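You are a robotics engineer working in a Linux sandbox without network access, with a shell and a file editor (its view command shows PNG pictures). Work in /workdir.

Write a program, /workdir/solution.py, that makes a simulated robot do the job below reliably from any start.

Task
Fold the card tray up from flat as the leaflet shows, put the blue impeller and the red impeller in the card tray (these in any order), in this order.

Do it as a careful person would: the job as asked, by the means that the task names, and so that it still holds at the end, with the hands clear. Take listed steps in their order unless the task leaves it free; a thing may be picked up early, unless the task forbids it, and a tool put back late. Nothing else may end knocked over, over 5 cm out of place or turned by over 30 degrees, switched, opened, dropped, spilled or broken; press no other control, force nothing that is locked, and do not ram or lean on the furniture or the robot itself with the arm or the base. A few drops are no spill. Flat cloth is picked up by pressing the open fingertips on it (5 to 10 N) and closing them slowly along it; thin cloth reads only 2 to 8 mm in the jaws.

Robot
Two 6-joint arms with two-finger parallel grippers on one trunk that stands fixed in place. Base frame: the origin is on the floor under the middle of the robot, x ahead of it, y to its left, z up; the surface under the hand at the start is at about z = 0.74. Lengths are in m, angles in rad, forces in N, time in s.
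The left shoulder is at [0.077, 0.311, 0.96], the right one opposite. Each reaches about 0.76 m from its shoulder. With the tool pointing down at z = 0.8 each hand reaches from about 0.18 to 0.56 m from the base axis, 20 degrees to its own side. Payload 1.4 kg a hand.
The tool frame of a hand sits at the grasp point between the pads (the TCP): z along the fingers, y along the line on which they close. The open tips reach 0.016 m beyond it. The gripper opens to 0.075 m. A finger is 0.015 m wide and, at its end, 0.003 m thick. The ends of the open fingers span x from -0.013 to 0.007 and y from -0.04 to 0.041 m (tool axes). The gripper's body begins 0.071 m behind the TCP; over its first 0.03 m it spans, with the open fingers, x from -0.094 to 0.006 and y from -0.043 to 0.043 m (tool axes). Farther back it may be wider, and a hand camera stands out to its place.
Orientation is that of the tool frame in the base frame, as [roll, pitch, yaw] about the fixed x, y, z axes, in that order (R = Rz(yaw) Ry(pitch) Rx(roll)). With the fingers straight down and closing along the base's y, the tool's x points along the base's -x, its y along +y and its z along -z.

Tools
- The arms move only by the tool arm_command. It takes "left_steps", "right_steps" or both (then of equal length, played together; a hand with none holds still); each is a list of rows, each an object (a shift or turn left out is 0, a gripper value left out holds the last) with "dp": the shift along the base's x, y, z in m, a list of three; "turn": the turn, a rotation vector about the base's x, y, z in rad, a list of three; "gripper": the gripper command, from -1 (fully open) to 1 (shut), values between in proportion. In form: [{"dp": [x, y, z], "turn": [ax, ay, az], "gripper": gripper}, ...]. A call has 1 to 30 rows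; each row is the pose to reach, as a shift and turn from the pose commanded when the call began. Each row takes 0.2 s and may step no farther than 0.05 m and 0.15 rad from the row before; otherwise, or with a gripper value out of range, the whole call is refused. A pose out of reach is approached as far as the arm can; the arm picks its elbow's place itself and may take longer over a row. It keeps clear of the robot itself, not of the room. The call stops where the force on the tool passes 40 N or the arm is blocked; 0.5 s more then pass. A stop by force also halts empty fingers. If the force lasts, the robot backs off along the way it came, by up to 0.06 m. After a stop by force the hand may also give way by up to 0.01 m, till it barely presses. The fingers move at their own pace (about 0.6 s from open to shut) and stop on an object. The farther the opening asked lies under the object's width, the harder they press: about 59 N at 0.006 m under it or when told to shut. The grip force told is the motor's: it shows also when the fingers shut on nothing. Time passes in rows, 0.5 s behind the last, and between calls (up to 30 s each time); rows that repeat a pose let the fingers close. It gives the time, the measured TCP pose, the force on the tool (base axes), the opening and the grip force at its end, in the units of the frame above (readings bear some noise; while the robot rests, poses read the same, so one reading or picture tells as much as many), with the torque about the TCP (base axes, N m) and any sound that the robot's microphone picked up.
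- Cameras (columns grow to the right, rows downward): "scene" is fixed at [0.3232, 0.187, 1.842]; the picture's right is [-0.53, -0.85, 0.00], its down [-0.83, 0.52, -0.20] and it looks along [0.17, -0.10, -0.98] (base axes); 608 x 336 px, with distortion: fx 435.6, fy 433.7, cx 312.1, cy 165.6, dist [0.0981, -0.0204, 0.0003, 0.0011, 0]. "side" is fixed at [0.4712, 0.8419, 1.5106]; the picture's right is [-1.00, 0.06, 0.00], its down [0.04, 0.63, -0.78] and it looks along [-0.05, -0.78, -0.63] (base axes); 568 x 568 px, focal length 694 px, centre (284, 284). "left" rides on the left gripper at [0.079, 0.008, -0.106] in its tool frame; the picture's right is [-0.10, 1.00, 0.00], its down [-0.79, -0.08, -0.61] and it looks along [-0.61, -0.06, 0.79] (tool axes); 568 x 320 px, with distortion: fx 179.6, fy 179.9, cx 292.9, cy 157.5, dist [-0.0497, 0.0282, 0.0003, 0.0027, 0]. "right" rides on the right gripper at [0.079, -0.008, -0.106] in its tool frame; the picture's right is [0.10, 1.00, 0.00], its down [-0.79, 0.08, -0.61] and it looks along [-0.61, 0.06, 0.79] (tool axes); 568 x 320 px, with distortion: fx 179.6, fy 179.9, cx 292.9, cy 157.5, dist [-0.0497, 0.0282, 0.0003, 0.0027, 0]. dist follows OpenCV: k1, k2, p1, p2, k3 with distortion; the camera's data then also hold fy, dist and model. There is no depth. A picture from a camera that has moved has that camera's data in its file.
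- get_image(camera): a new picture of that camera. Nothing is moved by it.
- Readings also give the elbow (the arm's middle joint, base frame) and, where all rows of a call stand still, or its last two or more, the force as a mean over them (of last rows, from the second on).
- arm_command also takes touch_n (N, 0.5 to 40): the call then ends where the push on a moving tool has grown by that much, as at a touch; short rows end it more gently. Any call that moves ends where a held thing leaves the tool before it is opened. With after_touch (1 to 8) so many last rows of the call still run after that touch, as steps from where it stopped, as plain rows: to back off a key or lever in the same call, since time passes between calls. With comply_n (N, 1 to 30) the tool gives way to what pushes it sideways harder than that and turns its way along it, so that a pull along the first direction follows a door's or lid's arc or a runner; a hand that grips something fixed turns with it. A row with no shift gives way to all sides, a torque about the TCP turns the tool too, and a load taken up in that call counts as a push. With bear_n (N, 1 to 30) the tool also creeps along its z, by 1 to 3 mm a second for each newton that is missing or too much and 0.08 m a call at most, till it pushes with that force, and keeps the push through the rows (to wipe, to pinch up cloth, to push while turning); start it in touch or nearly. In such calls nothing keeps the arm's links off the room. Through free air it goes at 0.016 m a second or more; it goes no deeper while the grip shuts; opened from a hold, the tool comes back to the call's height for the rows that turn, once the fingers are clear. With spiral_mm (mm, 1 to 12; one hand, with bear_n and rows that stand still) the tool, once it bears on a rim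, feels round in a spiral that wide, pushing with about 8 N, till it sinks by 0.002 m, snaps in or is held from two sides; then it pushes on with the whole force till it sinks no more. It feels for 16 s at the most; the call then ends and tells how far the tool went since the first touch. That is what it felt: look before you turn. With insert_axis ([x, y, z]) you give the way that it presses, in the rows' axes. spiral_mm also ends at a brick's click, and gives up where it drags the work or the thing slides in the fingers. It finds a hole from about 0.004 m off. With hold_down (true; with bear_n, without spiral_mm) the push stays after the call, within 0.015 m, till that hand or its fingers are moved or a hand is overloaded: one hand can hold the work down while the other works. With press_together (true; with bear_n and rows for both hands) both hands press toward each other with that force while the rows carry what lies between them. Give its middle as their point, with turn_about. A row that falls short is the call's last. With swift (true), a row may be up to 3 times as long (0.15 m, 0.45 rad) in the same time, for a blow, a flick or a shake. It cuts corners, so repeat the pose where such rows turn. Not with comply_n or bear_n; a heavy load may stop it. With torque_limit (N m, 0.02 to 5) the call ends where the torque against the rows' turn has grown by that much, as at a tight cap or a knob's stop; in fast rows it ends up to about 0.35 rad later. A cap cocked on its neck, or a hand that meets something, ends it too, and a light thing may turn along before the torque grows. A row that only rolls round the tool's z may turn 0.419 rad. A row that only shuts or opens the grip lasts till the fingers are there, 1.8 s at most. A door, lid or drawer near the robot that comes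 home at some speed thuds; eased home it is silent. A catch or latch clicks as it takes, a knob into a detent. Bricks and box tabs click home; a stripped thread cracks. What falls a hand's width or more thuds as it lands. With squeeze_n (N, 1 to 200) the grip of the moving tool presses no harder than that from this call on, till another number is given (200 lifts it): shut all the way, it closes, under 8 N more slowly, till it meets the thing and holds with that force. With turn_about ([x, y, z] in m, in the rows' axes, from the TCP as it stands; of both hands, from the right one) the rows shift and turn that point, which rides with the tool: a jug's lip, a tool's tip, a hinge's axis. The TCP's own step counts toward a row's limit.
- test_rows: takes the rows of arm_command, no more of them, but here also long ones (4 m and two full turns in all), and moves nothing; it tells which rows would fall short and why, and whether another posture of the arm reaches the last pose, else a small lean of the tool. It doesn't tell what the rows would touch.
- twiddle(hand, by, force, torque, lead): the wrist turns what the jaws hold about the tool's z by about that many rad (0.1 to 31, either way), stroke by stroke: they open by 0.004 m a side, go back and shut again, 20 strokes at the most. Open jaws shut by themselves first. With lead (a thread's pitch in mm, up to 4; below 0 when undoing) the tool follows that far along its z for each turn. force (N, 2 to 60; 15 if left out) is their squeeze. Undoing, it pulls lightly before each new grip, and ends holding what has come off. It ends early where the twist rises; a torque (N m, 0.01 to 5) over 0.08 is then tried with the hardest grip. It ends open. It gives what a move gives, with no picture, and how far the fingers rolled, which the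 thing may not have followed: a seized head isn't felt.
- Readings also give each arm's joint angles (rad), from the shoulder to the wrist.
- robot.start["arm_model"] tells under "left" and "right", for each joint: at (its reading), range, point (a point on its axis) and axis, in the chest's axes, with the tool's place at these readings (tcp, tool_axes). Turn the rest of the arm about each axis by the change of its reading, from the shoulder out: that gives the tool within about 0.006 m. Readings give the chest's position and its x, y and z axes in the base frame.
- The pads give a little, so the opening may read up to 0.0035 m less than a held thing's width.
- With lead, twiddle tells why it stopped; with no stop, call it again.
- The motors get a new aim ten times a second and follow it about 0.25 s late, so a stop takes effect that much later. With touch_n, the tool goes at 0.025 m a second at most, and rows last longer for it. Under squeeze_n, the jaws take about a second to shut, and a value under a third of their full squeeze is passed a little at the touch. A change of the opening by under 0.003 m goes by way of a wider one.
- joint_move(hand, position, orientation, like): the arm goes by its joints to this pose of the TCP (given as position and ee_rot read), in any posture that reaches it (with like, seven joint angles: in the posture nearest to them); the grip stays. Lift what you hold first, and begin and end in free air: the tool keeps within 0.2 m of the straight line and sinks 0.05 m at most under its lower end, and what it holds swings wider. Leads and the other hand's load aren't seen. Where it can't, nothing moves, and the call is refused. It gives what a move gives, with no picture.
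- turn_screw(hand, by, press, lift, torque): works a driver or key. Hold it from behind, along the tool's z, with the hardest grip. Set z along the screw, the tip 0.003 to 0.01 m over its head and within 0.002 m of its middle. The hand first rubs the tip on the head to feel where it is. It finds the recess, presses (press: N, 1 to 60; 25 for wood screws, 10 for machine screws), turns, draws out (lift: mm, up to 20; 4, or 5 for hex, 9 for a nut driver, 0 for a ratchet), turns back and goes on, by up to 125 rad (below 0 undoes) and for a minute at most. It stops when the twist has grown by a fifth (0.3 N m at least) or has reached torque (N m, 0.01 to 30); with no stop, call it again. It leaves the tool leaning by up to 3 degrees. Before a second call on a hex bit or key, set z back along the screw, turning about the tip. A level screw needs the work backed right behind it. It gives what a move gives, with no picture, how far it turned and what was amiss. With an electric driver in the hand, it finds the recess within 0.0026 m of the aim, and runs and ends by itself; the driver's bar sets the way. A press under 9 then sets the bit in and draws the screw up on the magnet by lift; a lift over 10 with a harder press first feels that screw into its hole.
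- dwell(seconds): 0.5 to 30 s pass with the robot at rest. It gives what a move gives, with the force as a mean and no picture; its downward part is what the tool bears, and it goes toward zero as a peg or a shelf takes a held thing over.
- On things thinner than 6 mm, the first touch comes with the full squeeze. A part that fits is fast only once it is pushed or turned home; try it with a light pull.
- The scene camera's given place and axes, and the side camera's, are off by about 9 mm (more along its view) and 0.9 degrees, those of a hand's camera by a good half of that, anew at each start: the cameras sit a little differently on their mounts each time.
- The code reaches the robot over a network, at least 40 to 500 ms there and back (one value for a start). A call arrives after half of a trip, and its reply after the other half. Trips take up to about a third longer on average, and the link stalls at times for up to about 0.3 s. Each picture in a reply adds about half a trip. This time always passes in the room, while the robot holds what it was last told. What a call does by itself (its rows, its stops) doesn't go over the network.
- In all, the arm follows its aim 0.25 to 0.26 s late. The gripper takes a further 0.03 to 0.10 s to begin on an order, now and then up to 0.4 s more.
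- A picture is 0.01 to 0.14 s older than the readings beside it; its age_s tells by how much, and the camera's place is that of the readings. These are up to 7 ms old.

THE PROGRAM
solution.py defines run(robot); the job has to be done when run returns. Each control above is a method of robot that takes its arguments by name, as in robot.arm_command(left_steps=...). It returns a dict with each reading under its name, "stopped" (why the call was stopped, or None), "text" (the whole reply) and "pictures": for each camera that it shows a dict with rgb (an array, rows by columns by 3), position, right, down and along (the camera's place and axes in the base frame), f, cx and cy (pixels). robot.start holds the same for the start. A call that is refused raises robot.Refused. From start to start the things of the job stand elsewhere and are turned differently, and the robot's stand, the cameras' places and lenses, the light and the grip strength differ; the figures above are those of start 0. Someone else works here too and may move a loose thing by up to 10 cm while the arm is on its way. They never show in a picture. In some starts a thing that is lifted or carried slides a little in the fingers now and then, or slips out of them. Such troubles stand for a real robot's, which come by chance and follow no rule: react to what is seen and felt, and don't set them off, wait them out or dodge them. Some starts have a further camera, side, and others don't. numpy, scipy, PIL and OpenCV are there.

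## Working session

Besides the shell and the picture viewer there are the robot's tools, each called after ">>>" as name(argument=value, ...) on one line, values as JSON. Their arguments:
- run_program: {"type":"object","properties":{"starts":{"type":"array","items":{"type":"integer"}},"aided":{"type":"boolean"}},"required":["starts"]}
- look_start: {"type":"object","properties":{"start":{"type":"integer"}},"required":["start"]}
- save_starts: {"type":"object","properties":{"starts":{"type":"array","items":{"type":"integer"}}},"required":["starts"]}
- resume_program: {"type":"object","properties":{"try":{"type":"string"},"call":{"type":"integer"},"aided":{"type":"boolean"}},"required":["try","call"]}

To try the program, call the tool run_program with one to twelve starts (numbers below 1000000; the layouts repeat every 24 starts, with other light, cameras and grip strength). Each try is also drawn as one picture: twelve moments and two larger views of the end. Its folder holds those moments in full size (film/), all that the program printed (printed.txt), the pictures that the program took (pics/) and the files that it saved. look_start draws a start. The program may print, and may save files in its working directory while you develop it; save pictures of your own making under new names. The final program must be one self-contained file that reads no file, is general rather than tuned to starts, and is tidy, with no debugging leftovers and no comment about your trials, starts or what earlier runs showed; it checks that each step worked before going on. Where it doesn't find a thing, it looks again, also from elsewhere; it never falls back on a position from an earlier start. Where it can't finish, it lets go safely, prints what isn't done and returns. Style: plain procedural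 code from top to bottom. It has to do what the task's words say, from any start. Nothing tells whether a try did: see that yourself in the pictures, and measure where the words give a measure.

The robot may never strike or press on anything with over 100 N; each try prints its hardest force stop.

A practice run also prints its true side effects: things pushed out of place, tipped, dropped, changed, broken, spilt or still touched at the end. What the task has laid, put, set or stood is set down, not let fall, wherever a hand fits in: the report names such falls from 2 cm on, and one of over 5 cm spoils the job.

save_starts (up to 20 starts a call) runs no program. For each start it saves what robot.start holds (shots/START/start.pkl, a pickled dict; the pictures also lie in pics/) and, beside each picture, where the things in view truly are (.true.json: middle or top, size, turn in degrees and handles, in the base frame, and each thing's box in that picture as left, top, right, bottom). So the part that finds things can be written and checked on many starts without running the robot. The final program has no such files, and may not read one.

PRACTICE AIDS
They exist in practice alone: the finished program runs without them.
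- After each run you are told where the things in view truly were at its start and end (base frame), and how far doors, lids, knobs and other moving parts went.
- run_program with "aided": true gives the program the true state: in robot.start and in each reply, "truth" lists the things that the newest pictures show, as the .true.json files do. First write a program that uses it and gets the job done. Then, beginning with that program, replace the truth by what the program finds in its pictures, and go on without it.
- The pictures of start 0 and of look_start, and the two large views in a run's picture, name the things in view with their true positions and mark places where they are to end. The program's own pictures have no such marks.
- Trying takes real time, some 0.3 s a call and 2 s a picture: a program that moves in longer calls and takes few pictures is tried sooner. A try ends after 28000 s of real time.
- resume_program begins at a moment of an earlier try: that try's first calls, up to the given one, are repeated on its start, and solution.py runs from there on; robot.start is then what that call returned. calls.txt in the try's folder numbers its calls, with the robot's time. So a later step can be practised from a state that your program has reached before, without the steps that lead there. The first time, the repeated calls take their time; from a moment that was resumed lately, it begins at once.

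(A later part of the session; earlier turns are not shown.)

```bash
cd /workdir; ls; cat dev/kin.py; cat dev/mot.py
```

```text
dev
mont.py
pics
runs
shots
solution.py
start0
v
import numpy as np, cv2, pickle, time
from scipy.spatial.transform import Rotation as Rot
np.set_printoptions(precision=4,suppress=True,linewidth=200)
HANDS=('left','right')
SIDE={'left':1.0,'right':-1.0}
DOWN=np.diag([-1.,1,-1])
LOW=np.array([-2.5,-1.5359,0.0349,-1.5359,-1.5359,-2.0595]);HIGH=np.array([2.5,2.0595,3.0543,1.5359,1.5359,2.0595])
FORE=np.hypot(0.245,0.06);FORE_A=np.arctan2(0.06,0.245)
def rx(a):
    c,s=np.cos(a),np.sin(a);return np.array([[1,0,0],[0,c,-s],[0,s,c]])
def ry(a):
    c,s=np.cos(a),np.sin(a);return np.array([[c,0,s],[0,1,0],[-s,0,c]])
def rz(a):
    c,s=np.cos(a),np.sin(a);return np.array([[c,-s,0],[s,c,0],[0,0,1]])
def links(h,q):
    R=rz(q[0]);p=np.array([0.06,0.3*SIDE[h],0.96]);out=[(p,R)]
    p=p+R@[0.02,0,0];R=R@ry(q[1]);out.append((p,R))
    p=p+R@[0,0,0.264];R=R@ry(q[2]-np.pi/2);out.append((p,R))
    p=p+R@[0.245,0,0.06];R=R@ry(q[3]-np.pi/2);out.append((p,R))
    p=p+R@[0,0,-0.074];R=R@rx(q[4]);out.append((p,R))
    R=R@rz(q[5]);out.append((p,R))
    out.append((p+R@[-0.044,0,-0.1663],R@DOWN))
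    return out
def fk(h,q): return links(h,q)[-1]
def ik(h,p,R):
    w=p-R@[0.044,0,0.1663]-[0.06,0.3*SIDE[h],0.96]
    yaw=np.arctan2(w[1],w[0]);M=rz(-yaw)@R@DOWN
    pitch=np.arctan2(M[0,2],M[2,2]);side=-np.arcsin(np.clip(M[1,2],-1,1));roll=np.arctan2(M[1,0],M[1,1])
    r=np.hypot(w[0],w[1])-0.02+0.074*np.sin(pitch);z=w[2]+0.074*np.cos(pitch);d=np.hypot(r,z)
    if d>0.264+FORE-1e-4 or d<0.05: return None
    sh=np.arctan2(r,z)-np.arccos((0.264**2+d*d-FORE**2)/(2*0.264*d))
    el=np.pi-np.arccos((0.264**2+FORE**2-d*d)/(2*0.264*FORE))+FORE_A
    return np.array([yaw,sh,el,pitch-sh-el+np.pi,side,roll])
def joints_of(h,r):
    a=r[h+'_joint angles'];s=SIDE[h]
    return np.array([-s*a[0],a[1],a[3],a[4],s*(a[5]-np.pi/2),s*a[6]])
def toolR(yaw=0,pitch=0,roll=0):
    return rz(np.radians(yaw))@ry(-np.radians(pitch))@rx(np.radians(roll))@DOWN
def rotvec(R): return Rot.from_matrix(R).as_rotvec()
def read_pose(h,r): return np.array(r[h+'_position']),Rot.from_euler('xyz',r[h+'_ee_rot']).as_matrix()
S={};LOG=[]
MASS=[(1,np.array([0,0,0.13]),1.47),(2,np.array([0.12,0,0.055]),0.98),(3,np.array([0,0,-0.05]),0.47),(4,np.array([0,0,-0.01]),0.4),(5,np.array([0,0,-0.07]),0.7)]
AX=[2,1,1,1,0,2]
SAG=np.array([0,0.0007,0.0003,0.009,0.009,0])
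FRICTION=np.array([0.005,0.015,0.010,0.009,0.008,0.008])
CAL={'left':dict(off=np.radians([0.18,0.01,-0.5,1.98,1.47,1.39]),base=np.array([6.4,-1.1,0])/1000),
     'right':dict(off=np.radians([0.82,-0.75,0.3,0.68,-3.41,-1.5]),base=np.array([2.5,3.4,0])/1000)}
def grav(h,q):
    L=links(h,q);t=np.zeros(6)
    for j in range(1,5):
        a=L[j][1][:,AX[j]]
        for k,c,m in MASS:
            if k>=j:
                d=L[k][0]+L[k][1]@c-L[j][0];t[j]+=9.81*m*(a[1]*d[0]-a[0]*d[1])
    return t
def true_fk(h,q):
    p,R=fk(h,q+CAL[h]['off']+SAG*grav(h,q));return p+CAL[h]['base'],R
def true_ik(h,p,R):
    q=ik(h,p-CAL[h]['base'],R)
    if q is None: raise ValueError(f'reach {h} {p}')
    q=q-CAL[h]['off']-SAG*grav(h,q)
    if (q<LOW).any() or (q>HIGH).any(): raise ValueError(f'limit {h} {p} {q}')
    return q
def note(r,**kw):
    S['r']=r
    S['now']={h:ik(h,*read_pose(h,r)) for h in HANDS}
    LOG.append({k:v for k,v in r.items() if k not in('pictures','text')}|kw|{'cmd':{h:S['q'][h].copy() for h in HANDS}})
    return r
def init(robot):
    S['robot']=robot;S['q']={h:ik(h,*read_pose(h,robot.start)) for h in HANDS};note(robot.start)
    S['want']={h:S['q'][h].copy() for h in HANDS};S['lead']={h:np.zeros(6) for h in HANDS}
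def send(paths,g={},**kw):
    n=max(len(v) for v in paths.values())
    for a in range(0,n,30):
        args={};last={}
        for h,Q in paths.items():
            p0,R0=fk(h,S['q'][h]);rows=[]
            for k in range(a,min(n,a+30)):
                last[h]=Q[min(k,len(Q)-1)];p,R=fk(h,last[h])
                gg=g.get(h)
                if isinstance(gg,(list,np.ndarray)):gg=gg[min(k,len(gg)-1)]
                rows.append({'dp':list(p-p0),'turn':list(rotvec(R@R0.T))}|({'gripper':float(gg)} if gg is not None else {}))
            args[h+'_steps']=rows
        r=S['robot'].arm_command(**args,**kw)
        S['q'].update(last);note(r,hands=list(paths))
        if r['stopped']:print('STOP',r['stopped'])
        extra=[l for l in r['text'].split('\n') if not l.startswith(('left_','right_','chest','clock','right joints','left joints','truth'))]
        extra=[l for l in extra if not l.startswith('stops so far')]
        if extra:print('   **',extra)
        if r['stopped'] or 'out of reach' in r['text']:
            for h in paths: S['q'][h]=S['now'][h].copy();S['want'][h]=S['now'][h].copy();S['lead'][h]=np.zeros(6)
            raise RuntimeError('short')
    return r
def dense(h,Q,step=0.03,turn=0.11):
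    out=[];a=S['want'][h]
    for b in Q:
        P=[fk(h,a+(b-a)*t) for t in np.linspace(0,1,5)]
        n=int(np.ceil(max(1e-3,4*max(max(np.linalg.norm(y[0]-x[0])/step,np.linalg.norm(rotvec(y[1]@x[1].T))/turn) for x,y in zip(P,P[1:])))))
        out+=[a+(b-a)*k/n for k in range(1,n+1)];a=b
    return out
def led(h,Q,comp=1.0):
    out=[];a=S['want'][h];lead=S['lead'][h]
    for b in Q:
        lead=np.clip(lead+np.clip((b-a)*4,-0.014,0.014),-FRICTION*comp,FRICTION*comp);out.append(b+lead);a=b
    S['lead'][h]=lead;S['want'][h]=a
    return out
def jgo(goal,g={},step=0.03,hold=0,comp=1.0,**kw):
    P={h:dense(h,Q if isinstance(Q,list) else [Q],step) for h,Q in goal.items()}
    return send({h:led(h,Q+[Q[-1]]*hold,comp) for h,Q in P.items()},g,**kw)
TIP=np.array([-0.001,0,0.016])
def qof(h,p,R,tip=TIP): return true_ik(h,np.array(p)-R@tip,R)
def where(h,tip=TIP):
    p,R=true_fk(h,S['now'][h]);return p+R@tip
def line(h,pts,R,tip=TIP,g=None,step=0.01,**kw):
    p,R0=true_fk(h,S['want'][h]);a=p+R0@tip;Q=[]
    Rs=R if isinstance(R,list) else [R]*len(pts)
    for b,R in zip(pts,Rs):
        b=np.array(b);w=rotvec(R@R0.T);n=max(1,int(np.ceil(max(np.linalg.norm(b-a)/step,np.linalg.norm(w)/0.1))))
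        Q+=[qof(h,a+(b-a)*k/n,Rot.from_rotvec(w*k/n).as_matrix()@R0,tip) for k in range(1,n+1)];a=b;R0=R
    r=jgo({h:Q},{h:g},step=0.04,**kw)
    print(h[0],'t%.0f'%r['clock'],'want',np.round(loc(a)*1000,1),'is',np.round(loc(where(h,tip))*1000,1),'F',r[h+'_ft_force'],'gap',r[h+'_finger_gap'])
    return r
def grip(h,g,**kw): return send({h:[S['q'][h]]*3},{h:g},**kw)
def snap(c):
    if S.get('dry'):return
    r=S['robot'].get_image(camera=c);p=r['pictures'][c]
    LOG.append({'img':c,'cam':p,'truth':r.get('truth'),'at':S['r']|{'pictures':None}});S['truth']=r.get('truth');return p
def truth(c='scene',tag=''):
    snap(c);t=S['truth'];t=t['things'] if isinstance(t,dict) else t
    d={x['name']:x for x in t}
    if 'card tray' in d: print(tag,'CARD',d['card tray']['centre'],d['card tray']['yaw'],d['card tray']['tilt'],end=' ')
    print({n[10:]:x['now'] for n,x in sorted(d.items()) if 'now' in x and abs(x['now'])>0.5})
    return d
def W(u,v,z): 
    c=S['card'];return rz(c[2])@[u/1000,v/1000,z/1000]+[c[0],c[1],0.74]
def loc(p):
    c=S['card'];return rz(-c[2])@(p-[c[0],c[1],0.74])
def CR(yaw,pitch=0,roll=0): return rz(S['card'][2])@toolR(yaw,pitch,roll)
def done(): pickle.dump(LOG,open('log.pkl','wb'))
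STIFF=np.array([80,80,80,10,10,10.])
def jac(h,q,tip):
    L=links(h,q);p=L[-1][0]+L[-1][1]@tip
    return np.array([np.cross(L[j][1][:,AX[j]],p-L[j][0]) for j in range(6)]).T
def path(h,way,tip=TIP,g=None,step=0.01,df=1.5,hold=0,say=True,**kw):
    """way: list of (p,R,F[,n]) in base"""
    p,R0=true_fk(h,S['want'][h]);a=p+R0@tip;F0=S.setdefault('F',{}).get(h,np.zeros(3));Q=[];D=[]
    for w_ in way:
        b,R,F=np.array(w_[0]),w_[1],np.array(w_[2],float);w=rotvec(R@R0.T)
        n=max(w_[3] if len(w_)>3 else 1,int(np.ceil(max(np.linalg.norm(b-a)/step,np.linalg.norm(w)/0.09,np.linalg.norm(F-F0)/df))))
        for k in range(1,n+1):
            q=qof(h,a+(b-a)*k/n,Rot.from_rotvec(w*k/n).as_matrix()@R0,tip);Q.append(q);D.append(jac(h,q,tip).T@(F0+(F-F0)*k/n)/STIFF)
        a,R0,F0=b,R,F
    S['F'][h]=F0;Q+=[Q[-1]]*hold;D+=[D[-1]]*hold
    r=send({h:[q+d for q,d in zip(led(h,Q),D)]},{h:g},**kw)
    if say:
        J=jac(h,S['now'][h],tip);w=1/(FRICTION*STIFF);Fe=np.linalg.lstsq(J.T*w[:,None],STIFF*(S['q'][h]-S['now'][h])*w,rcond=None)[0]
        print(h[0],'t%.0f'%r['clock'],'want',np.round(loc(a)*1000,1),'is',np.round(loc(where(h,tip))*1000,1),'F',np.round(rz(-S['card'][2])@Fe,1),state())
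    return r
def FC(u,v,z): return rz(S['card'][2])@[u,v,z]
Z=np.zeros(3)

SHORT={'front wall':'F','back wall':'B','left front ear':'lf','left back ear':'lb','right front ear':'rf','right back ear':'rb','left outer wall':'Lo','left wall top':'Lt','left inner wall':'Li','right outer wall':'Ro','right wall top':'Rt','right inner wall':'Ri'}
def things():
    t=S['r'].get('truth') or []
    return {x['name']:x for x in t}
def state():
    d=things();s=' '.join(f"{v}={d['card tray '+k]['now']:.0f}" for k,v in SHORT.items() if 'card tray '+k in d and abs(d['card tray '+k]['now'])>0.5)
    if 'card tray' in d:
        c=d['card tray'];s+=f" @{np.round(loc(np.array(c['centre']))*1000).astype(int)} {c['yaw']:.0f} {c['tilt']}"
    return s
def relocate():
    d=things();c=d['card tray'];a=np.radians(c['yaw'])
    try:
        v=np.array(d['card tray right outer wall']['pivot'])-d['card tray left outer wall']['pivot'];a=np.arctan2(v[1],v[0])
    except KeyError: pass
    a0=S['card'][2];a=a0+(a-a0+np.pi/2)%np.pi-np.pi/2
    S['card']=(c['centre'][0],c['centre'][1],a)

def gap(h): return S['r'][h+'_finger_gap']
def gcmd(g): return float(np.clip(1-2*g/0.075,-1,1))
def load(h):
    """force the tool exerts, from joint deflection"""
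    J=jac(h,S['now'][h],TIP);w=1/(FRICTION*STIFF)
    return np.linalg.lstsq(J.T*w[:,None],STIFF*(S['q'][h]-S['now'][h]-S['lead'][h])*w,rcond=None)[0]
def at(h,tip=TIP):
    tau=STIFF*(S['q'][h]-S['now'][h]-S['lead'][h])
    p,R=true_fk(h,S['now'][h]-SAG*tau);return p+R@tip,R
def K(p,R,F=Z,tip=TIP,g=None,n=1): return dict(p=np.array(p,float),R=R,F=np.array(F,float),tip=np.array(tip,float),g=g,n=n)
def rows(h,keys,step=0.012,df=4,turn=0.09):
    last=S.setdefault('key',{}).get(h)
    p,R0=true_fk(h,S['want'][h]);F0=last['F'] if last else Z;t0=last['tip'] if last else TIP;g0=S.setdefault('g',{}).get(h,-1)
    Q=[];D=[];G=[]
    for k in keys:
        a=p+R0@k['tip'];b=k['p'];w=rotvec(k['R']@R0.T)
        n=max(k['n'],int(np.ceil(max(np.linalg.norm(b-a)/step,np.linalg.norm(w)/turn,np.linalg.norm(k['F']-F0)/df))))
        if k['g'] is not None:g0=k['g']
        for i in range(1,n+1):
            s=i/n;q=qof(h,a+(b-a)*s,Rot.from_rotvec(w*s).as_matrix()@R0,k['tip']);Q.append(q);G.append(g0)
            D.append((jac(h,q,t0).T@F0*(1-s)+jac(h,q,k['tip']).T@k['F']*s)*(1/STIFF+SAG))
        R0,F0,t0=k['R'],k['F'],k['tip'];p=b-R0@t0
    S['key'][h]=keys[-1];S['g'][h]=g0
    out=[];GG=[];a=S['q'][h]
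    for q,d,g in zip(led(h,Q),D,G):
        b=q+d;(p0,R0),(p1,R1)=fk(h,a),fk(h,b);n=int(max(np.linalg.norm(p1-p0)/0.045,np.linalg.norm(rotvec(R1@R0.T))/0.14))+1
        out+=[a+(b-a)*(i+1)/n for i in range(n)];GG+=[g]*n;a=b
    return out,GG
def go(h,keys,step=0.012,df=4,turn=0.09,say='',**kw):
    if S.get('dry'):
        for k in keys:q=qof(h,k['p'],k['R'],k['tip']);S['dry'].append((h,say,q))
        return
    Q,G=rows(h,keys,step,df,turn);r=send({h:Q},{h:G},**kw);k=keys[-1];p,R=at(h,k['tip'])
    print(h[0],'t%.0f'%r['clock'],say,'want',np.round(loc(k['p'])*1000).astype(int),'err',np.round((loc(p)-loc(k['p']))*1000,1),'rot',np.round(np.degrees(rz(-S['card'][2])@rotvec(R@k['R'].T))).astype(int),'F',np.round(rz(-S['card'][2])@load(h)).astype(int),'gap %.1f/%.0f'%(gap(h)*1000,r[h+'_finger_force']),state())
    return r
def fly(h,p,R,tip=TIP,g=None):
    if S.get('dry'):S['dry'].append((h,'fly',qof(h,p,R,tip)));return
    if g is not None:S.setdefault('g',{})[h]=g
    S.setdefault('key',{})[h]=None
    return jgo({h:qof(h,p,R,tip)},{h:g})
def angle(name):
    inv={v:k for k,v in SHORT.items()};return things()['card tray '+inv[name]]['now']

def wait(t):
    if not S.get('dry'):note(S['robot'].dwell(seconds=t))
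```

```bash
cd /workdir; cat dev/sk.py; cat dev/e10.py; cat dev/e11.py; cat dev/mk.py; cat dev/vis0.py
```

```text
def frame(k): c=S['card'];return np.array([c[0],c[1],0.74]),rz(c[2]+k*np.pi/2)
def pt(f,n,t,z): return f[0]+f[1]@[n,t,z]/1000
def tool(f,face,P,roll): return f[1]@ry(-np.radians(roll))@rz(face*np.pi/2)@ry(-np.radians(P))@DOWN
def sind(a): return np.sin(np.radians(a))
def cosd(a): return np.cos(np.radians(a))
def gc(mm): return gcmd(mm/1000)
def pivot(h,k,D,L,t,face,P,th0,top,sq=11,N=24,a=7):
    f=frame(k);R=lambda r:tool(f,face,P,r);tA=lambda g:np.array([-1,face*g/2,16])/1000
    X=L*cosd(th0)+1.5*sind(th0);g0=min(75,X+a+6);A=lambda z:pt(f,D-a,t,z);r0=-3 if th0<8 else -1.5;F=[0,0,-N]
    share=0.25 if th0<8 else 0
    def both(g,z,F,**kw): return K(A(z)+R(r0)@(tA(g*(1-2*share))-tA(g)),R(r0),F,tip=tA(g*(1-2*share)),**kw)
    go(h,[K(A(L*sind(th0)+15),R(r0),tip=tA(g0),g=gc(g0)),K(A(1),R(r0),tip=tA(g0)),both(g0,3,F,n=2)],df=8,say='press')
    go(h,[both(X+a,3,F,g=gc(X-6),n=3)],squeeze_n=sq,say='shut')
    g=X+a if S.get('dry') else gap(h)*1000
    go(h,[K(A(3),R(r),F,tip=tA(g-a*0.2*r/30)) for r in np.linspace(r0,top*0.6,6)[1:]],say='pivot')
    go(h,[K(A(3),R(r),F,tip=tA(g-a*0.2*r/30)) for r in list(np.linspace(top*0.6,top,4)[1:])+[top]*5],say='pivot')
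    go(h,[K(A(5),R(top*0.6),tip=tA(75),g=-1,n=2),K(A(25),R(0),tip=tA(75))],df=12,turn=0.14,say='free')
def pinch(h,k,t,face,P,th0,sig):
    f=frame(k);R=tool(f,face,P,-sig);up=f[1]@[sind(sig),0,cosd(sig)];out=f[1]@[cosd(sig),0,-sind(sig)]
    edge=lambda th:pt(f,61.5+58*cosd(th)+1.5*sind(th),t,1.5+58*sind(th)-1.5*cosd(th))
    H=min(26,(58*sind(th0)-5.5)/cosd(sig))
    tB=lambda g:np.array([-1,-face*g/2,16])/1000+R.T@up*H/1000
    gp=lambda th:(H*sind(90-sig-th)+3)/cosd(90-sig-th)
    g0=min(72,gp(th0)+22)
    go(h,[K(edge(th0)+out*0.006+up*(H+15)/1000,R,tip=tB(g0),g=gc(g0)),K(edge(th0)+out*0.006,R,tip=tB(g0)),K(edge(th0)-out*0.003,R,tip=tB(g0),n=2)],say='straddle')
    keys=[K(edge(th0)-out*0.003,R,tip=tB(gp(th0)+4),g=gc(gp(th0)+4),n=2)]
    for th in np.linspace(th0,90-sig,7)[1:]: keys.append(K(edge(th),R,[0,0,-5],tip=tB(gp(th)),g=gc(gp(th)-3)))
    keys[-1]['g']=1;keys[-1]['n']=2;go(h,keys,say='close',squeeze_n=200)
    return np.array([-1,0,16])/1000-R.T@up*(58-H)/1000
def bend(h,k,t,face,P,tip,th,F=6,say='bend',n=1):
    f=frame(k);go(h,[K(pt(f,61.5,t,1.5),tool(f,face,P,th-90),[0,0,-F],tip=tip,n=n)],say=say)
def letgo(h,k,t,face,P,tip,th):
    f=frame(k);R=tool(f,face,P,th-90);p=pt(f,61.5,t,1.5)
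    go(h,[K(p,R,tip=tip),K(p,R,tip=tip,g=gc(50),n=2),K(p+[0,0,0.045],R,tip=tip)],say='let go')
def hold(h,k,n,t,yaw,P,N=20):
    f=frame(k);R=f[1]@toolR(yaw,P)
    fly(h,pt(f,n,t,90),R,g=1)
    go(h,[K(pt(f,n,t,15),R),K(pt(f,n,t,1),R),K(pt(f,n,t,2),R,[0,0,-N])],df=7,step=0.02,say='hold')
def unhold(h):
    k=S['key'][h] if not S.get('dry') else None
    if k:go(h,[K(k['p']+[0,0,0.004],k['R'],n=2),K(k['p']+[0,0,0.1],k['R'])],df=10,step=0.025,say='unhold')
def ear(h,k,s,thw,yaw,P,top=140,r=38,w=33):
    f=frame(k);R=f[1]@toolR(yaw,P);up=np.array([0,s*cosd(thw),sind(thw)]);m=np.array([0,-s*sind(thw),cosd(thw)]);n=np.array([1,0,0])
    def key(a,F):
        o=n*sind(a)-m*cosd(a);p=np.array([94.9,s*61.5,1.5])+up*w+(n*cosd(a)+m*sind(a))*r+o*6
        return K(pt(f,*p),R,-F*(f[1]@o))
    k0=key(-25,0);fly(h,k0['p']+[0,0,0.05],R,g=1)
    go(h,[k0]+[key(a,1.5+a/100) for a in np.linspace(0,90,7)],say='ear90',step=0.015)
    go(h,[key(a,1.5+a/100) for a in np.linspace(90,top,5)[1:]]+[key(top,1.5+top/100)]*6,say='ear top')
    k1=key(top*0.5,0)
    go(h,[key(top*0.85,1),key(top*0.7,0),k1,K(k1['p']+[0,0,0.055],R)],say='ear free',step=0.02)
def ang(name,dry): return dry if S.get('dry') else angle(name)
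def reloc():
    if not S.get('dry'):relocate()
def wall(h,k,name,t,face,P,top,pose,over,wait_s):
    fly(h,pt(frame(k),90,t,100),tool(frame(k),face,P,0),g=-1)
    for i in range(5):
        reloc();th=ang(name,(0,6,14,20,20)[i])
        if th>=15:break
        pivot(h,k,61.5,58,t,face,P,th,top)
    for i in range(2):
        reloc();th=ang(name,(15,33)[i])
        tip=pinch(h,k,t,face,P,th,25 if th<25 else 10)
        if th>24:break
        bend(h,k,t,face,P,tip,80);letgo(h,k,t,face,P,tip,65)
    bend(h,k,t,face,P,tip,80,F=0)
    if pose:S['card']=pose;bend(h,k,t,face,P,tip,80,F=0,say='slid')
    bend(h,k,t,face,P,tip,over);wait(wait_s);snap(h);letgo(h,k,t,face,P,tip,78)
def job():
    S['card']=(0.452,0.013,np.radians(90.4))
    wall('right',1,'B',60,-1,18,28,(0.385,-0.03,np.radians(60)),135,5)
    wall('right',3,'F',-40,1,15,35,None,135,5)
    snap('side')
def run(robot):
    init(robot)
    try: job()
    finally: done()
def ang(name,dry): return dry if S.get('dry') else angle(name)
def reloc():
    if not S.get('dry'):relocate()
def wall(h,k,name,t,face,P,top,pose,over,wait_s):
    fly(h,pt(frame(k),90,t,100),tool(frame(k),face,P,0),g=-1)
    for i in range(5):
        reloc();th=ang(name,(0,6,14,20,20)[i])
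        if th>=15:break
        pivot(h,k,61.5,58,t,face,P,th,top)
    for i in range(2):
        reloc();th=ang(name,(15,33)[i])
        tip=pinch(h,k,t,face,P,th,25 if th<25 else 10)
        if th>24:break
        bend(h,k,t,face,P,tip,80);letgo(h,k,t,face,P,tip,65)
    bend(h,k,t,face,P,tip,80,F=0)
    if pose:S['card']=pose;bend(h,k,t,face,P,tip,80,F=0,say='slid')
    bend(h,k,t,face,P,tip,over);wait(wait_s);snap(h);letgo(h,k,t,face,P,tip,78)
def job():
    S['card']=(0.39,-0.04,np.radians(59));reloc()
    wall('right',3,'F',-40,1,15,35,None,135,5)
    snap('side')
def run(robot):
    init(robot)
    try: job()
    finally: done()
import sys,pickle,glob,numpy as np
src=open('kin.py').read()+open('mot.py').read()+open('sk.py').read()+open(sys.argv[1]).read()
if len(sys.argv)>2:
    L=[l for l in pickle.load(open(glob.glob(f'../runs/{sys.argv[2]}*')[0]+'/log.pkl','rb')) if 'cmd' in l]
    t=float(sys.argv[3]);l=min(L,key=lambda l:abs(l['clock']-t));print('resume at',l['clock'])
    src=src.replace("note(robot.start)\n","note(robot.start)\n    S['q']={%s}\n"%','.join("'%s':np.array(%s)"%(h,[float(x) for x in l['cmd'][h]]) for h in('left','right')))
open('../solution.py','w').write(src)
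ns={};exec(src,ns);ns['S']['dry']=[0]
try: ns['job']()
finally:
    last=None
    for h,say,q in ns['S']['dry'][1:]:
        L=ns['links'](h,q)
        if say!=last:print(h,say,np.round(q,2),'wrist',np.round(L[4][0],2),'j4',np.round(L[3][0],2))
        last=say
from kin import *
from scipy.ndimage import map_coordinates
def camof(p):
    return dict(p=np.array(p['position'],float),R=Rot.from_matrix(np.array([p['right'],p['down'],p['along']]).T).as_matrix(),
        f=np.array([p['f'],p.get('fy',p['f'])]),c=np.array([p['cx'],p['cy']]),k=np.array(p.get('dist',[0]*5),float),rgb=p['rgb'])
def project(cam,P):
    d=(P-cam['p'])@cam['R'];z=np.maximum(d[...,2],1e-3);x=d[...,0]/z;y=d[...,1]/z;k=cam['k']
    r2=np.minimum(x*x+y*y,4);s=1+k[0]*r2+k[1]*r2**2+k[4]*r2**3
    return np.stack([x*s+2*k[2]*x*y+k[3]*(r2+2*x*x),y*s+k[2]*(r2+2*y*y)+2*k[3]*x*y],-1)*cam['f']+cam['c']
Q=np.array([[0,119.5],[94.9,119.5],[94.9,117.7],[127.5,115.2],[152.5,101],[152.5,66],[150,64],[150,62.7],[156.4,62.7],[156.4,59.3],[219,55.7],[219,43],[222.5,42],[222.5,22],[219,21],[219,0]])/1000
def outline(step=0.005):
    P=[];N=[];I=[]
    for su in(1,-1):
        for sv in(1,-1):
            for i,(a,b) in enumerate(zip(Q,Q[1:])):
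                L=np.linalg.norm(b-a)
                if L<0.015 or i==12:continue
                n=int(L/step);t=(b-a)/L
                for k in range(n):
                    P.append((a+(b-a)*(k+1)/(n+1))*[su,sv]);N.append(np.array([-t[1],t[0]])*[su,sv]);I.append(i)
    return np.array(P),np.array(N),np.array(I)
def chroma(rgb):
    f=cv2.GaussianBlur(rgb.astype(np.float32),(0,0),0.6)+4
    return (f[...,0]-f[...,2])/(f[...,0]+f[...,2]),f.mean(-1)
def moved(cam,x):
    return cam|{'p':cam['p']+x[:3],'R':Rot.from_rotvec(x[3:6]).as_matrix()@cam['R']}
def fit_cam(cam,card,mask=None,sig=(0.015,0.05),widths=(25,18,12,8,5,3,3)):
    C,G=chroma(cam['rgb']);P2,N2,I=outline();Rc=rz(card[2])
    P=np.c_[P2,0*I]@Rc.T+[card[0],card[1],0.743];N=np.c_[N2,0*I]@Rc.T
    facing=((cam['p']-P)*N).sum(1)>0;P[facing,2]=0.74
    T=np.cross(N,[0,0,1]);x=np.zeros(6);H,W=C.shape
    for w in widths:
        c=moved(cam,x);uv=project(c,P);t=project(c,P+T*1e-3)-uv;t/=np.linalg.norm(t,axis=1)[:,None]+1e-9
        n=np.c_[t[:,1],-t[:,0]];n*=np.sign(((project(c,P+N*1e-3)-uv)*n).sum(1))[:,None]
        ok=(uv[:,0]>3)&(uv[:,0]<W-4)&(uv[:,1]>3)&(uv[:,1]<H-4)&((P-c['p'])@c['R'][:,2]>0.03)
        s=np.arange(-w-2,w+2.1,0.5);S=uv[:,None]+n[:,None]*s[None,:,None]
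        prof=sum(map_coordinates(C,[S[...,1]+o*t[:,1:2],S[...,0]+o*t[:,0:1]],order=1,mode='nearest') for o in(-1,0,1))/3
        g=prof[:,:-4]-prof[:,4:];ss=s[2:-2]
        if mask is not None:
            g=g*(1-map_coordinates(mask,[S[...,1],S[...,0]],order=0,mode='nearest')[:,2:-2])
        k=np.clip(np.argmax(g*np.exp(-0.5*(ss/(1.2*w))**2),1),1,len(ss)-2);r=np.arange(len(k))
        a,b,cc=g[r,k-1],g[r,k],g[r,k+1];d=ss[k]+0.5*np.clip(0.5*(a-cc)/np.minimum(a-2*b+cc,-1e-6),-1,1)
        ok&=b>0.04;tgt=uv+n*d[:,None]
        for it in range(4):
            res=lambda x:((project(moved(cam,x),P[ok])-tgt[ok])*n[ok]).sum(1)
            e=res(x);J=np.stack([(res(x+1e-5*np.eye(6)[j])-e)/1e-5 for j in range(6)],1)
            wt=1/(1+(e/max(0.5,w/6))**2)/0.5**2/4
            pr=np.diag([1/sig[0]**2]*3+[1/sig[1]**2]*3);A=J.T@(J*wt[:,None])+pr
            x=x-np.linalg.solve(A,J.T@(wt*e)+pr@x)
    e=res(x)
    return x,np.linalg.inv(A),dict(uv=project(moved(cam,x),P),ok=ok,tgt=tgt,e=e,I=I[ok],facing=facing[ok],dist=np.linalg.norm(P-cam['p'],axis=1)[ok])
def hand_mask(shape):
    m=np.zeros(shape[:2],np.uint8)
    cv2.fillPoly(m,[np.array([[278,130],[294,130],[340,200],[395,230],[395,320],[190,320],[190,220],[228,205]])],1);return m
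```

```bash
cd /workdir/dev; sed -i 's/def both(g,z,F,\*\*kw): return K(A(z)+R(r0)@(tA(g\*(1-2\*share))-tA(g)),R(r0),F,tip=tA(g\*(1-2\*share)),\*\*kw)/def both(w,z,F,**kw): return K(A(z)+R(r0)@(tA(w*(1-2*share))-tA(w)),R(r0),F,tip=tA(w*(1-2*share)),**kw)/' sk.py; grep -n "def both" sk.py; python3 mk.py e11.py 013 55.6; ls ../runs; cat /tmp/show.sh; cat ../runs/013*/calls.txt | head -40
```

```text
11:    def both(w,z,F,**kw): return K(A(z)+R(r0)@(tA(w*(1-2*share))-tA(w)),R(r0),F,tip=tA(w*(1-2*share)),**kw)
resume at 55.6
right fly [0.41 0.58 1.56 0.77 0.21 0.62] wrist [ 0.45 -0.13  1.03] j4 [ 0.43 -0.14  1.1 ]
right press [0.39 0.76 1.64 0.54 0.25 0.63] wrist [ 0.45 -0.14  0.94] j4 [ 0.44 -0.14  1.01]
right shut [0.39 0.78 1.66 0.5  0.25 0.62] wrist [ 0.45 -0.14  0.93] j4 [ 0.44 -0.14  1.  ]
right pivot [0.43 0.73 1.73 0.42 0.18 0.61] wrist [ 0.44 -0.13  0.93] j4 [ 0.42 -0.14  1.  ]
right free [ 0.55  0.62  1.96  0.14 -0.14  0.58] wrist [ 0.39 -0.1   0.93] j4 [ 0.36 -0.11  1.  ]
right press [0.39 0.74 1.64 0.56 0.25 0.63] wrist [ 0.45 -0.14  0.95] j4 [ 0.44 -0.14  1.02]
right shut [0.39 0.78 1.66 0.5  0.25 0.62] wrist [ 0.45 -0.14  0.93] j4 [ 0.44 -0.14  1.  ]
right pivot [0.43 0.73 1.73 0.42 0.18 0.61] wrist [ 0.44 -0.13  0.93] j4 [ 0.42 -0.14  1.  ]
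right free [ 0.55  0.62  1.96  0.14 -0.14  0.58] wrist [ 0.39 -0.1   0.93] j4 [ 0.36 -0.11  1.  ]
right press [0.4  0.71 1.65 0.56 0.23 0.62] wrist [ 0.45 -0.14  0.95] j4 [ 0.43 -0.14  1.03]
right shut [0.41 0.76 1.69 0.48 0.23 0.62] wrist [ 0.45 -0.13  0.93] j4 [ 0.43 -0.14  1.  ]
right pivot [0.43 0.72 1.75 0.4  0.16 0.6 ] wrist [ 0.43 -0.13  0.93] j4 [ 0.42 -0.13  1.  ]
right free [ 0.55  0.62  1.96  0.14 -0.14  0.58] wrist [ 0.39 -0.1   0.93] j4 [ 0.36 -0.11  1.  ]
right straddle [0.23 1.06 1.04 1.15 0.55 0.78] wrist [ 0.53 -0.19  0.94] j4 [ 0.54 -0.19  1.02]
right close [0.25 1.06 1.14 1.04 0.56 0.76] wrist [ 0.52 -0.18  0.92] j4 [ 0.53 -0.18  0.99]
right bend [0.38 0.71 1.57 0.73 0.35 0.62] wrist [ 0.46 -0.14  0.97] j4 [ 0.45 -0.14  1.05]
right let go [0.28 0.94 1.23 1.05 0.56 0.73] wrist [ 0.51 -0.17  0.95] j4 [ 0.51 -0.17  1.03]
right straddle [0.34 0.76 1.47 0.79 0.36 0.66] wrist [ 0.48 -0.15  0.97] j4 [ 0.47 -0.16  1.05]
right close [0.35 0.82 1.54 0.66 0.36 0.65] wrist [ 0.47 -0.15  0.93] j4 [ 0.46 -0.15  1.01]
right bend [0.39 0.74 1.6  0.68 0.35 0.61] wrist [ 0.45 -0.14  0.96] j4 [ 0.44 -0.14  1.03]
right let go [0.37 0.76 1.56 0.72 0.38 0.62] wrist [ 0.46 -0.14  0.96] j4 [ 0.45 -0.15  1.03]
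003_start0
004_start16
005_start16
006_start16
007_start16
008_start3
009_start3
010_start16
011_start16
012_start16
013_start16
cd /workdir; date; d=$(ls -d runs/* | tail -1); echo $d; cut -c1-170 $d/printed.txt | head -${1:-200}; ls $d/pics | grep png | tr '\n' ' '
1 4.2 s arm_command
2 7.5 s arm_command
3 8.6 s arm_command
4 10.8 s arm_command
5 13.4 s arm_command
6 15.1 s arm_command
7 17.0 s arm_command
8 18.1 s arm_command
9 20.3 s arm_command
10 22.6 s arm_command
11 24.3 s arm_command
12 27.1 s arm_command
13 29.7 s arm_command
14 31.1 s arm_command
15 33.8 s arm_command
16 36.2 s arm_command
17 38.9 s arm_command
18 39.9 s arm_command
19 42.4 s arm_command
20 45.2 s arm_command
21 50.9 s dwell
22 51.0 s get_image
23 55.6 s arm_command
24 57.6 s arm_command
25 60.9 s arm_command
26 61.9 s arm_command
27 64.1 s arm_command
28 66.3 s arm_command
```

View /workdir/start0/pics/000_side.png

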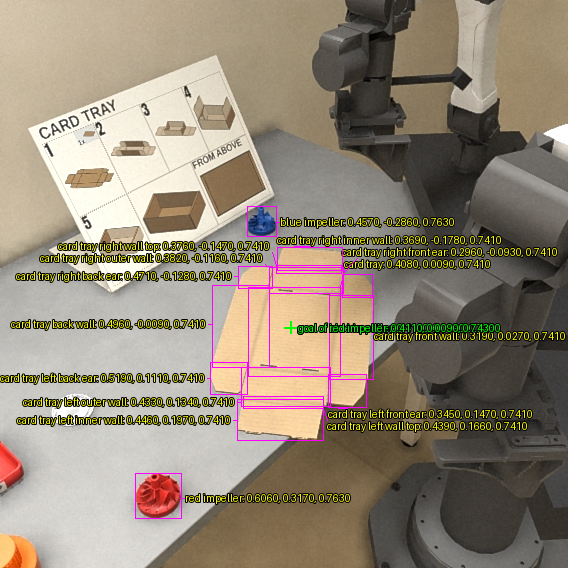

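>>> resume_program(try="013_start16", call=23, aided=true)

```text
start 16: the program ran to its end; ended at 107 s after 23 calls; force stops 0; side effects: none; picture: runs/014_start16/film.png
truly, at the start (base frame, m): card tray middle [0.452, 0.013, 0.741], turned 90.0 degrees; blue impeller middle [0.731, -0.324, 0.763], turned 85.0 degrees; card tray inside top [0.448, 0.013, 0.743], turned 90.0 degrees; red impeller middle [0.301, 0.288, 0.763], turned 134.0 degrees; card tray right back ear middle [0.362, 0.135, 0.741], turned to 0.0 degrees (shut 90.0, open 0.0); card tray right wall top middle [0.451, 0.173, 0.741], turned to 0.0 degrees (shut 90.0, open 0.0); card tray right outer wall middle [0.451, 0.141, 0.741], turned to 0.0 degrees (shut 90.0, open 0.0); card tray right inner wall middle [0.45, 0.205, 0.741], turned to 0.0 degrees (shut 90.0, open 0.0); card tray back wall middle [0.361, 0.013, 0.741], turned to 0.0 degrees (shut 90.0, open 0.0); card tray right front ear middle [0.54, 0.136, 0.741], turned to 0.0 degrees (shut 90.0, open 0.0); new disc middle [0.46, 0.39, 0.748], turned -82.0 degrees; card tray left back ear middle [0.363, -0.11, 0.741], turned to 0.0 degrees (shut 90.0, open 0.0); card tray front wall middle [0.542, 0.014, 0.741], turned to 0.0 degrees (shut 90.0, open 0.0); card tray left outer wall middle [0.453, -0.114, 0.741], turned to 0.0 degrees (shut 90.0, open 0.0); card tray left wall top middle [0.453, -0.147, 0.741], turned to 0.0 degrees (shut 90.0, open 0.0); card tray left inner wall middle [0.453, -0.178, 0.741], turned to 0.0 degrees (shut 90.0, open 0.0)
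truly, at the end (base frame, m): card tray middle [0.371, -0.02, 0.741], turned 56.0 degrees; blue impeller middle [0.731, -0.324, 0.763], turned 85.0 degrees; card tray inside top [0.367, -0.018, 0.743], turned 56.0 degrees; red impeller middle [0.301, 0.288, 0.763], turned 134.0 degrees; card tray front wall middle [0.426, -0.058, 0.77], turned to 78.2 degrees (shut 90.0, open 0.0); card tray left front ear middle [0.358, -0.159, 0.769], turned to -0.4 degrees (shut 90.0, open 0.0); card tray left outer wall middle [0.299, -0.126, 0.742], turned to 0.0 degrees (shut 90.0, open 0.0); card tray left wall top middle [0.281, -0.152, 0.742], turned to 0.0 degrees (shut 90.0, open 0.0); card tray back wall middle [0.314, 0.018, 0.77], turned to 77.0 degrees (shut 90.0, open 0.0); card tray left back ear middle [0.246, -0.083, 0.768], turned to -0.2 degrees (shut 90.0, open 0.0); card tray right front ear middle [0.495, 0.043, 0.769], turned to -0.4 degrees (shut 90.0, open 0.0); card tray left inner wall middle [0.263, -0.179, 0.742], turned to -0.0 degrees (shut 90.0, open 0.0); card tray right outer wall middle [0.442, 0.086, 0.742], turned to 0.3 degrees (shut 90.0, open 0.0); card tray right back ear middle [0.383, 0.119, 0.769], turned to -0.1 degrees (shut 90.0, open 0.0); card tray right wall top middle [0.46, 0.112, 0.742], turned to -0.0 degrees (shut 90.0, open 0.0); card tray right inner wall middle [0.478, 0.139, 0.742], turned to 0.0 degrees (shut 90.0, open 0.0)
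truly, parts that move: card tray right back ear turns from 90 (shut) to 0 (open) degrees: 0 at the start, -0.1 to 0 on the way, -0.1 at the end; card tray right wall top turns from 90 (shut) to 0 (open) degrees: 0 at the start, 0 to 0 on the way, -0 at the end; card tray right outer wall turns from 90 (shut) to 0 (open) degrees: 0 at the start, 0 to 0.3 on the way, 0.3 at the end; card tray right inner wall turns from 90 (shut) to 0 (open) degrees: 0 at the start, 0 to 0 on the way, 0 at the end; card tray back wall turns from 90 (shut) to 0 (open) degrees: 0 at the start, 0 to 134.2 on the way, 77 at the end; card tray right front ear turns from 90 (shut) to 0 (open) degrees: 0 at the start, -0.4 to 0.2 on the way, -0.4 at the end; card tray left back ear turns from 90 (shut) to 0 (open) degrees: 0 at the start, -0.2 to 0.1 on the way, -0.2 at the end; card tray front wall turns from 90 (shut) to 0 (open) degrees: 0 at the start, 0 to 134.5 on the way, 78.2 at the end
r t61 press want [-40 -72   2] err [-2.   0.7  2.2] rot [-1  1  1] F [  0  -2 -25] gap 70.5/0 F=1 B=78 lf=1 @[0 0 1] 59 0
r t62 shut want [-40 -71   2] err [-3.3 -1.3  0.7] rot [-1  1  1] F [  0  -1 -25] gap 65.0/10 F=1 B=78 lf=1 @[ 0 -2  1] 59 0
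r t64 pivot want [-40 -54   3] err [-3.1  1.7  1.4] rot [1 0 1] F [ -1  -1 -19] gap 62.6/8 F=26 B=78 lf=1 @[ 0 -2  1] 59 0
r t66 pivot want [-40 -54   3] err [-2.5 -2.5 -0.3] rot [-1  0  0] F [ -2   1 -18] gap 53.9/13 F=38 B=78 lf=1 @[ 0 -1  1] 59 0
r t68 free want [-40 -54  25] err [-2.2  0.4 -1.7] rot [0 0 0] F [0 0 1] gap 75.1/0 F=14 B=78 lf=1 @[0 0 1] 58 0
r t70 press want [-40 -54   3] err [-1.9  0.1  1.2] rot [0 0 0] F [  0  -4 -27] gap 70.2/0 F=14 B=78 lf=1 @[0 0 1] 58 0
r t72 shut want [-40 -54   3] err [-2.3  2.3  0.6] rot [0 1 0] F [  0  -3 -26] gap 63.5/13 F=14 B=78 lf=1 @[ 1 -1  1] 58 0
r t74 pivot want [-40 -54   3] err [-3.1  3.5  1. ] rot [1 0 0] F [ -1  -2 -21] gap 60.3/6 F=40 B=78 lf=1 @[ 1 -1  1] 58 0
r t76 pivot want [-40 -54   3] err [-3.4 -0.8 -0.5] rot [0 0 0] F [ -1   1 -19] gap 52.8/9 F=52 B=78 lf=1 @[0 0 1] 58 0
r t78 free want [-40 -54  25] err [-2.4  2.   0.1] rot [0 0 0] F [0 0 1] gap 74.8/0 F=23 B=78 lf=1 @[0 1 1] 58 0
r t81 straddle want [ -40 -113   24] err [-0.  -0.8 -2.6] rot [0 0 0] F [0 0 0] gap 43.8/0 F=23 B=78 lf=1 @[0 0 1] 58 0
r t84 close want [-40 -87  53] err [ 1.3  5.  -0.9] rot [ 2 -1  0] F [-1  0 -7] gap 2.6/24 F=60 B=78 lf=1 @[2 7 1] 57 0
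r t85 bend want [-40 -61   1] err [1.3 6.4 0.8] rot [ 2 -1  0] F [ 0 -1 -8] gap 2.6/23 F=76 B=78 lf=1 @[2 7 1] 57 0
r t88 let go want [-40 -61  46] err [-1.1  0.3  0.9] rot [0 0 0] F [ 0  0 -1] gap 49.6/0 F=36 B=78 lf=1 @[ 3 17  1] 56 0
r t90 straddle want [ -40 -106   35] err [-1.6  0.2 -1.8] rot [0 1 0] F [0 0 1] gap 50.5/0 F=36 B=78 lf=1 @[1 1 1] 56 0
r t93 close want [-40 -73  58] err [-0.1 -0.7 -3.3] rot [0 0 0] F [ 0  0 -5] gap 2.3/33 F=78 B=77 lf=1 @[ 3 -3  1] 55 0
r t94 bend want [-40 -61   1] err [ 0.4  1.8 -1.1] rot [0 0 0] F [-1  0  1] gap 2.3/33 F=78 B=77 lf=1 @[ 3 -1  2] 55 1
r t96 bend want [-40 -61   1] err [-3.7  3.1 -1.5] rot [1 0 0] F [ 0 -1 -7] gap 2.3/32 F=134 B=77 @[-1  4  1] 56 0
r t107 let go want [-40 -61  46] err [-1.4  1.2  0.7] rot [0 0 0] F [0 0 0] gap 49.9/0 F=78 B=77 @[4 1 1] 56 0
```

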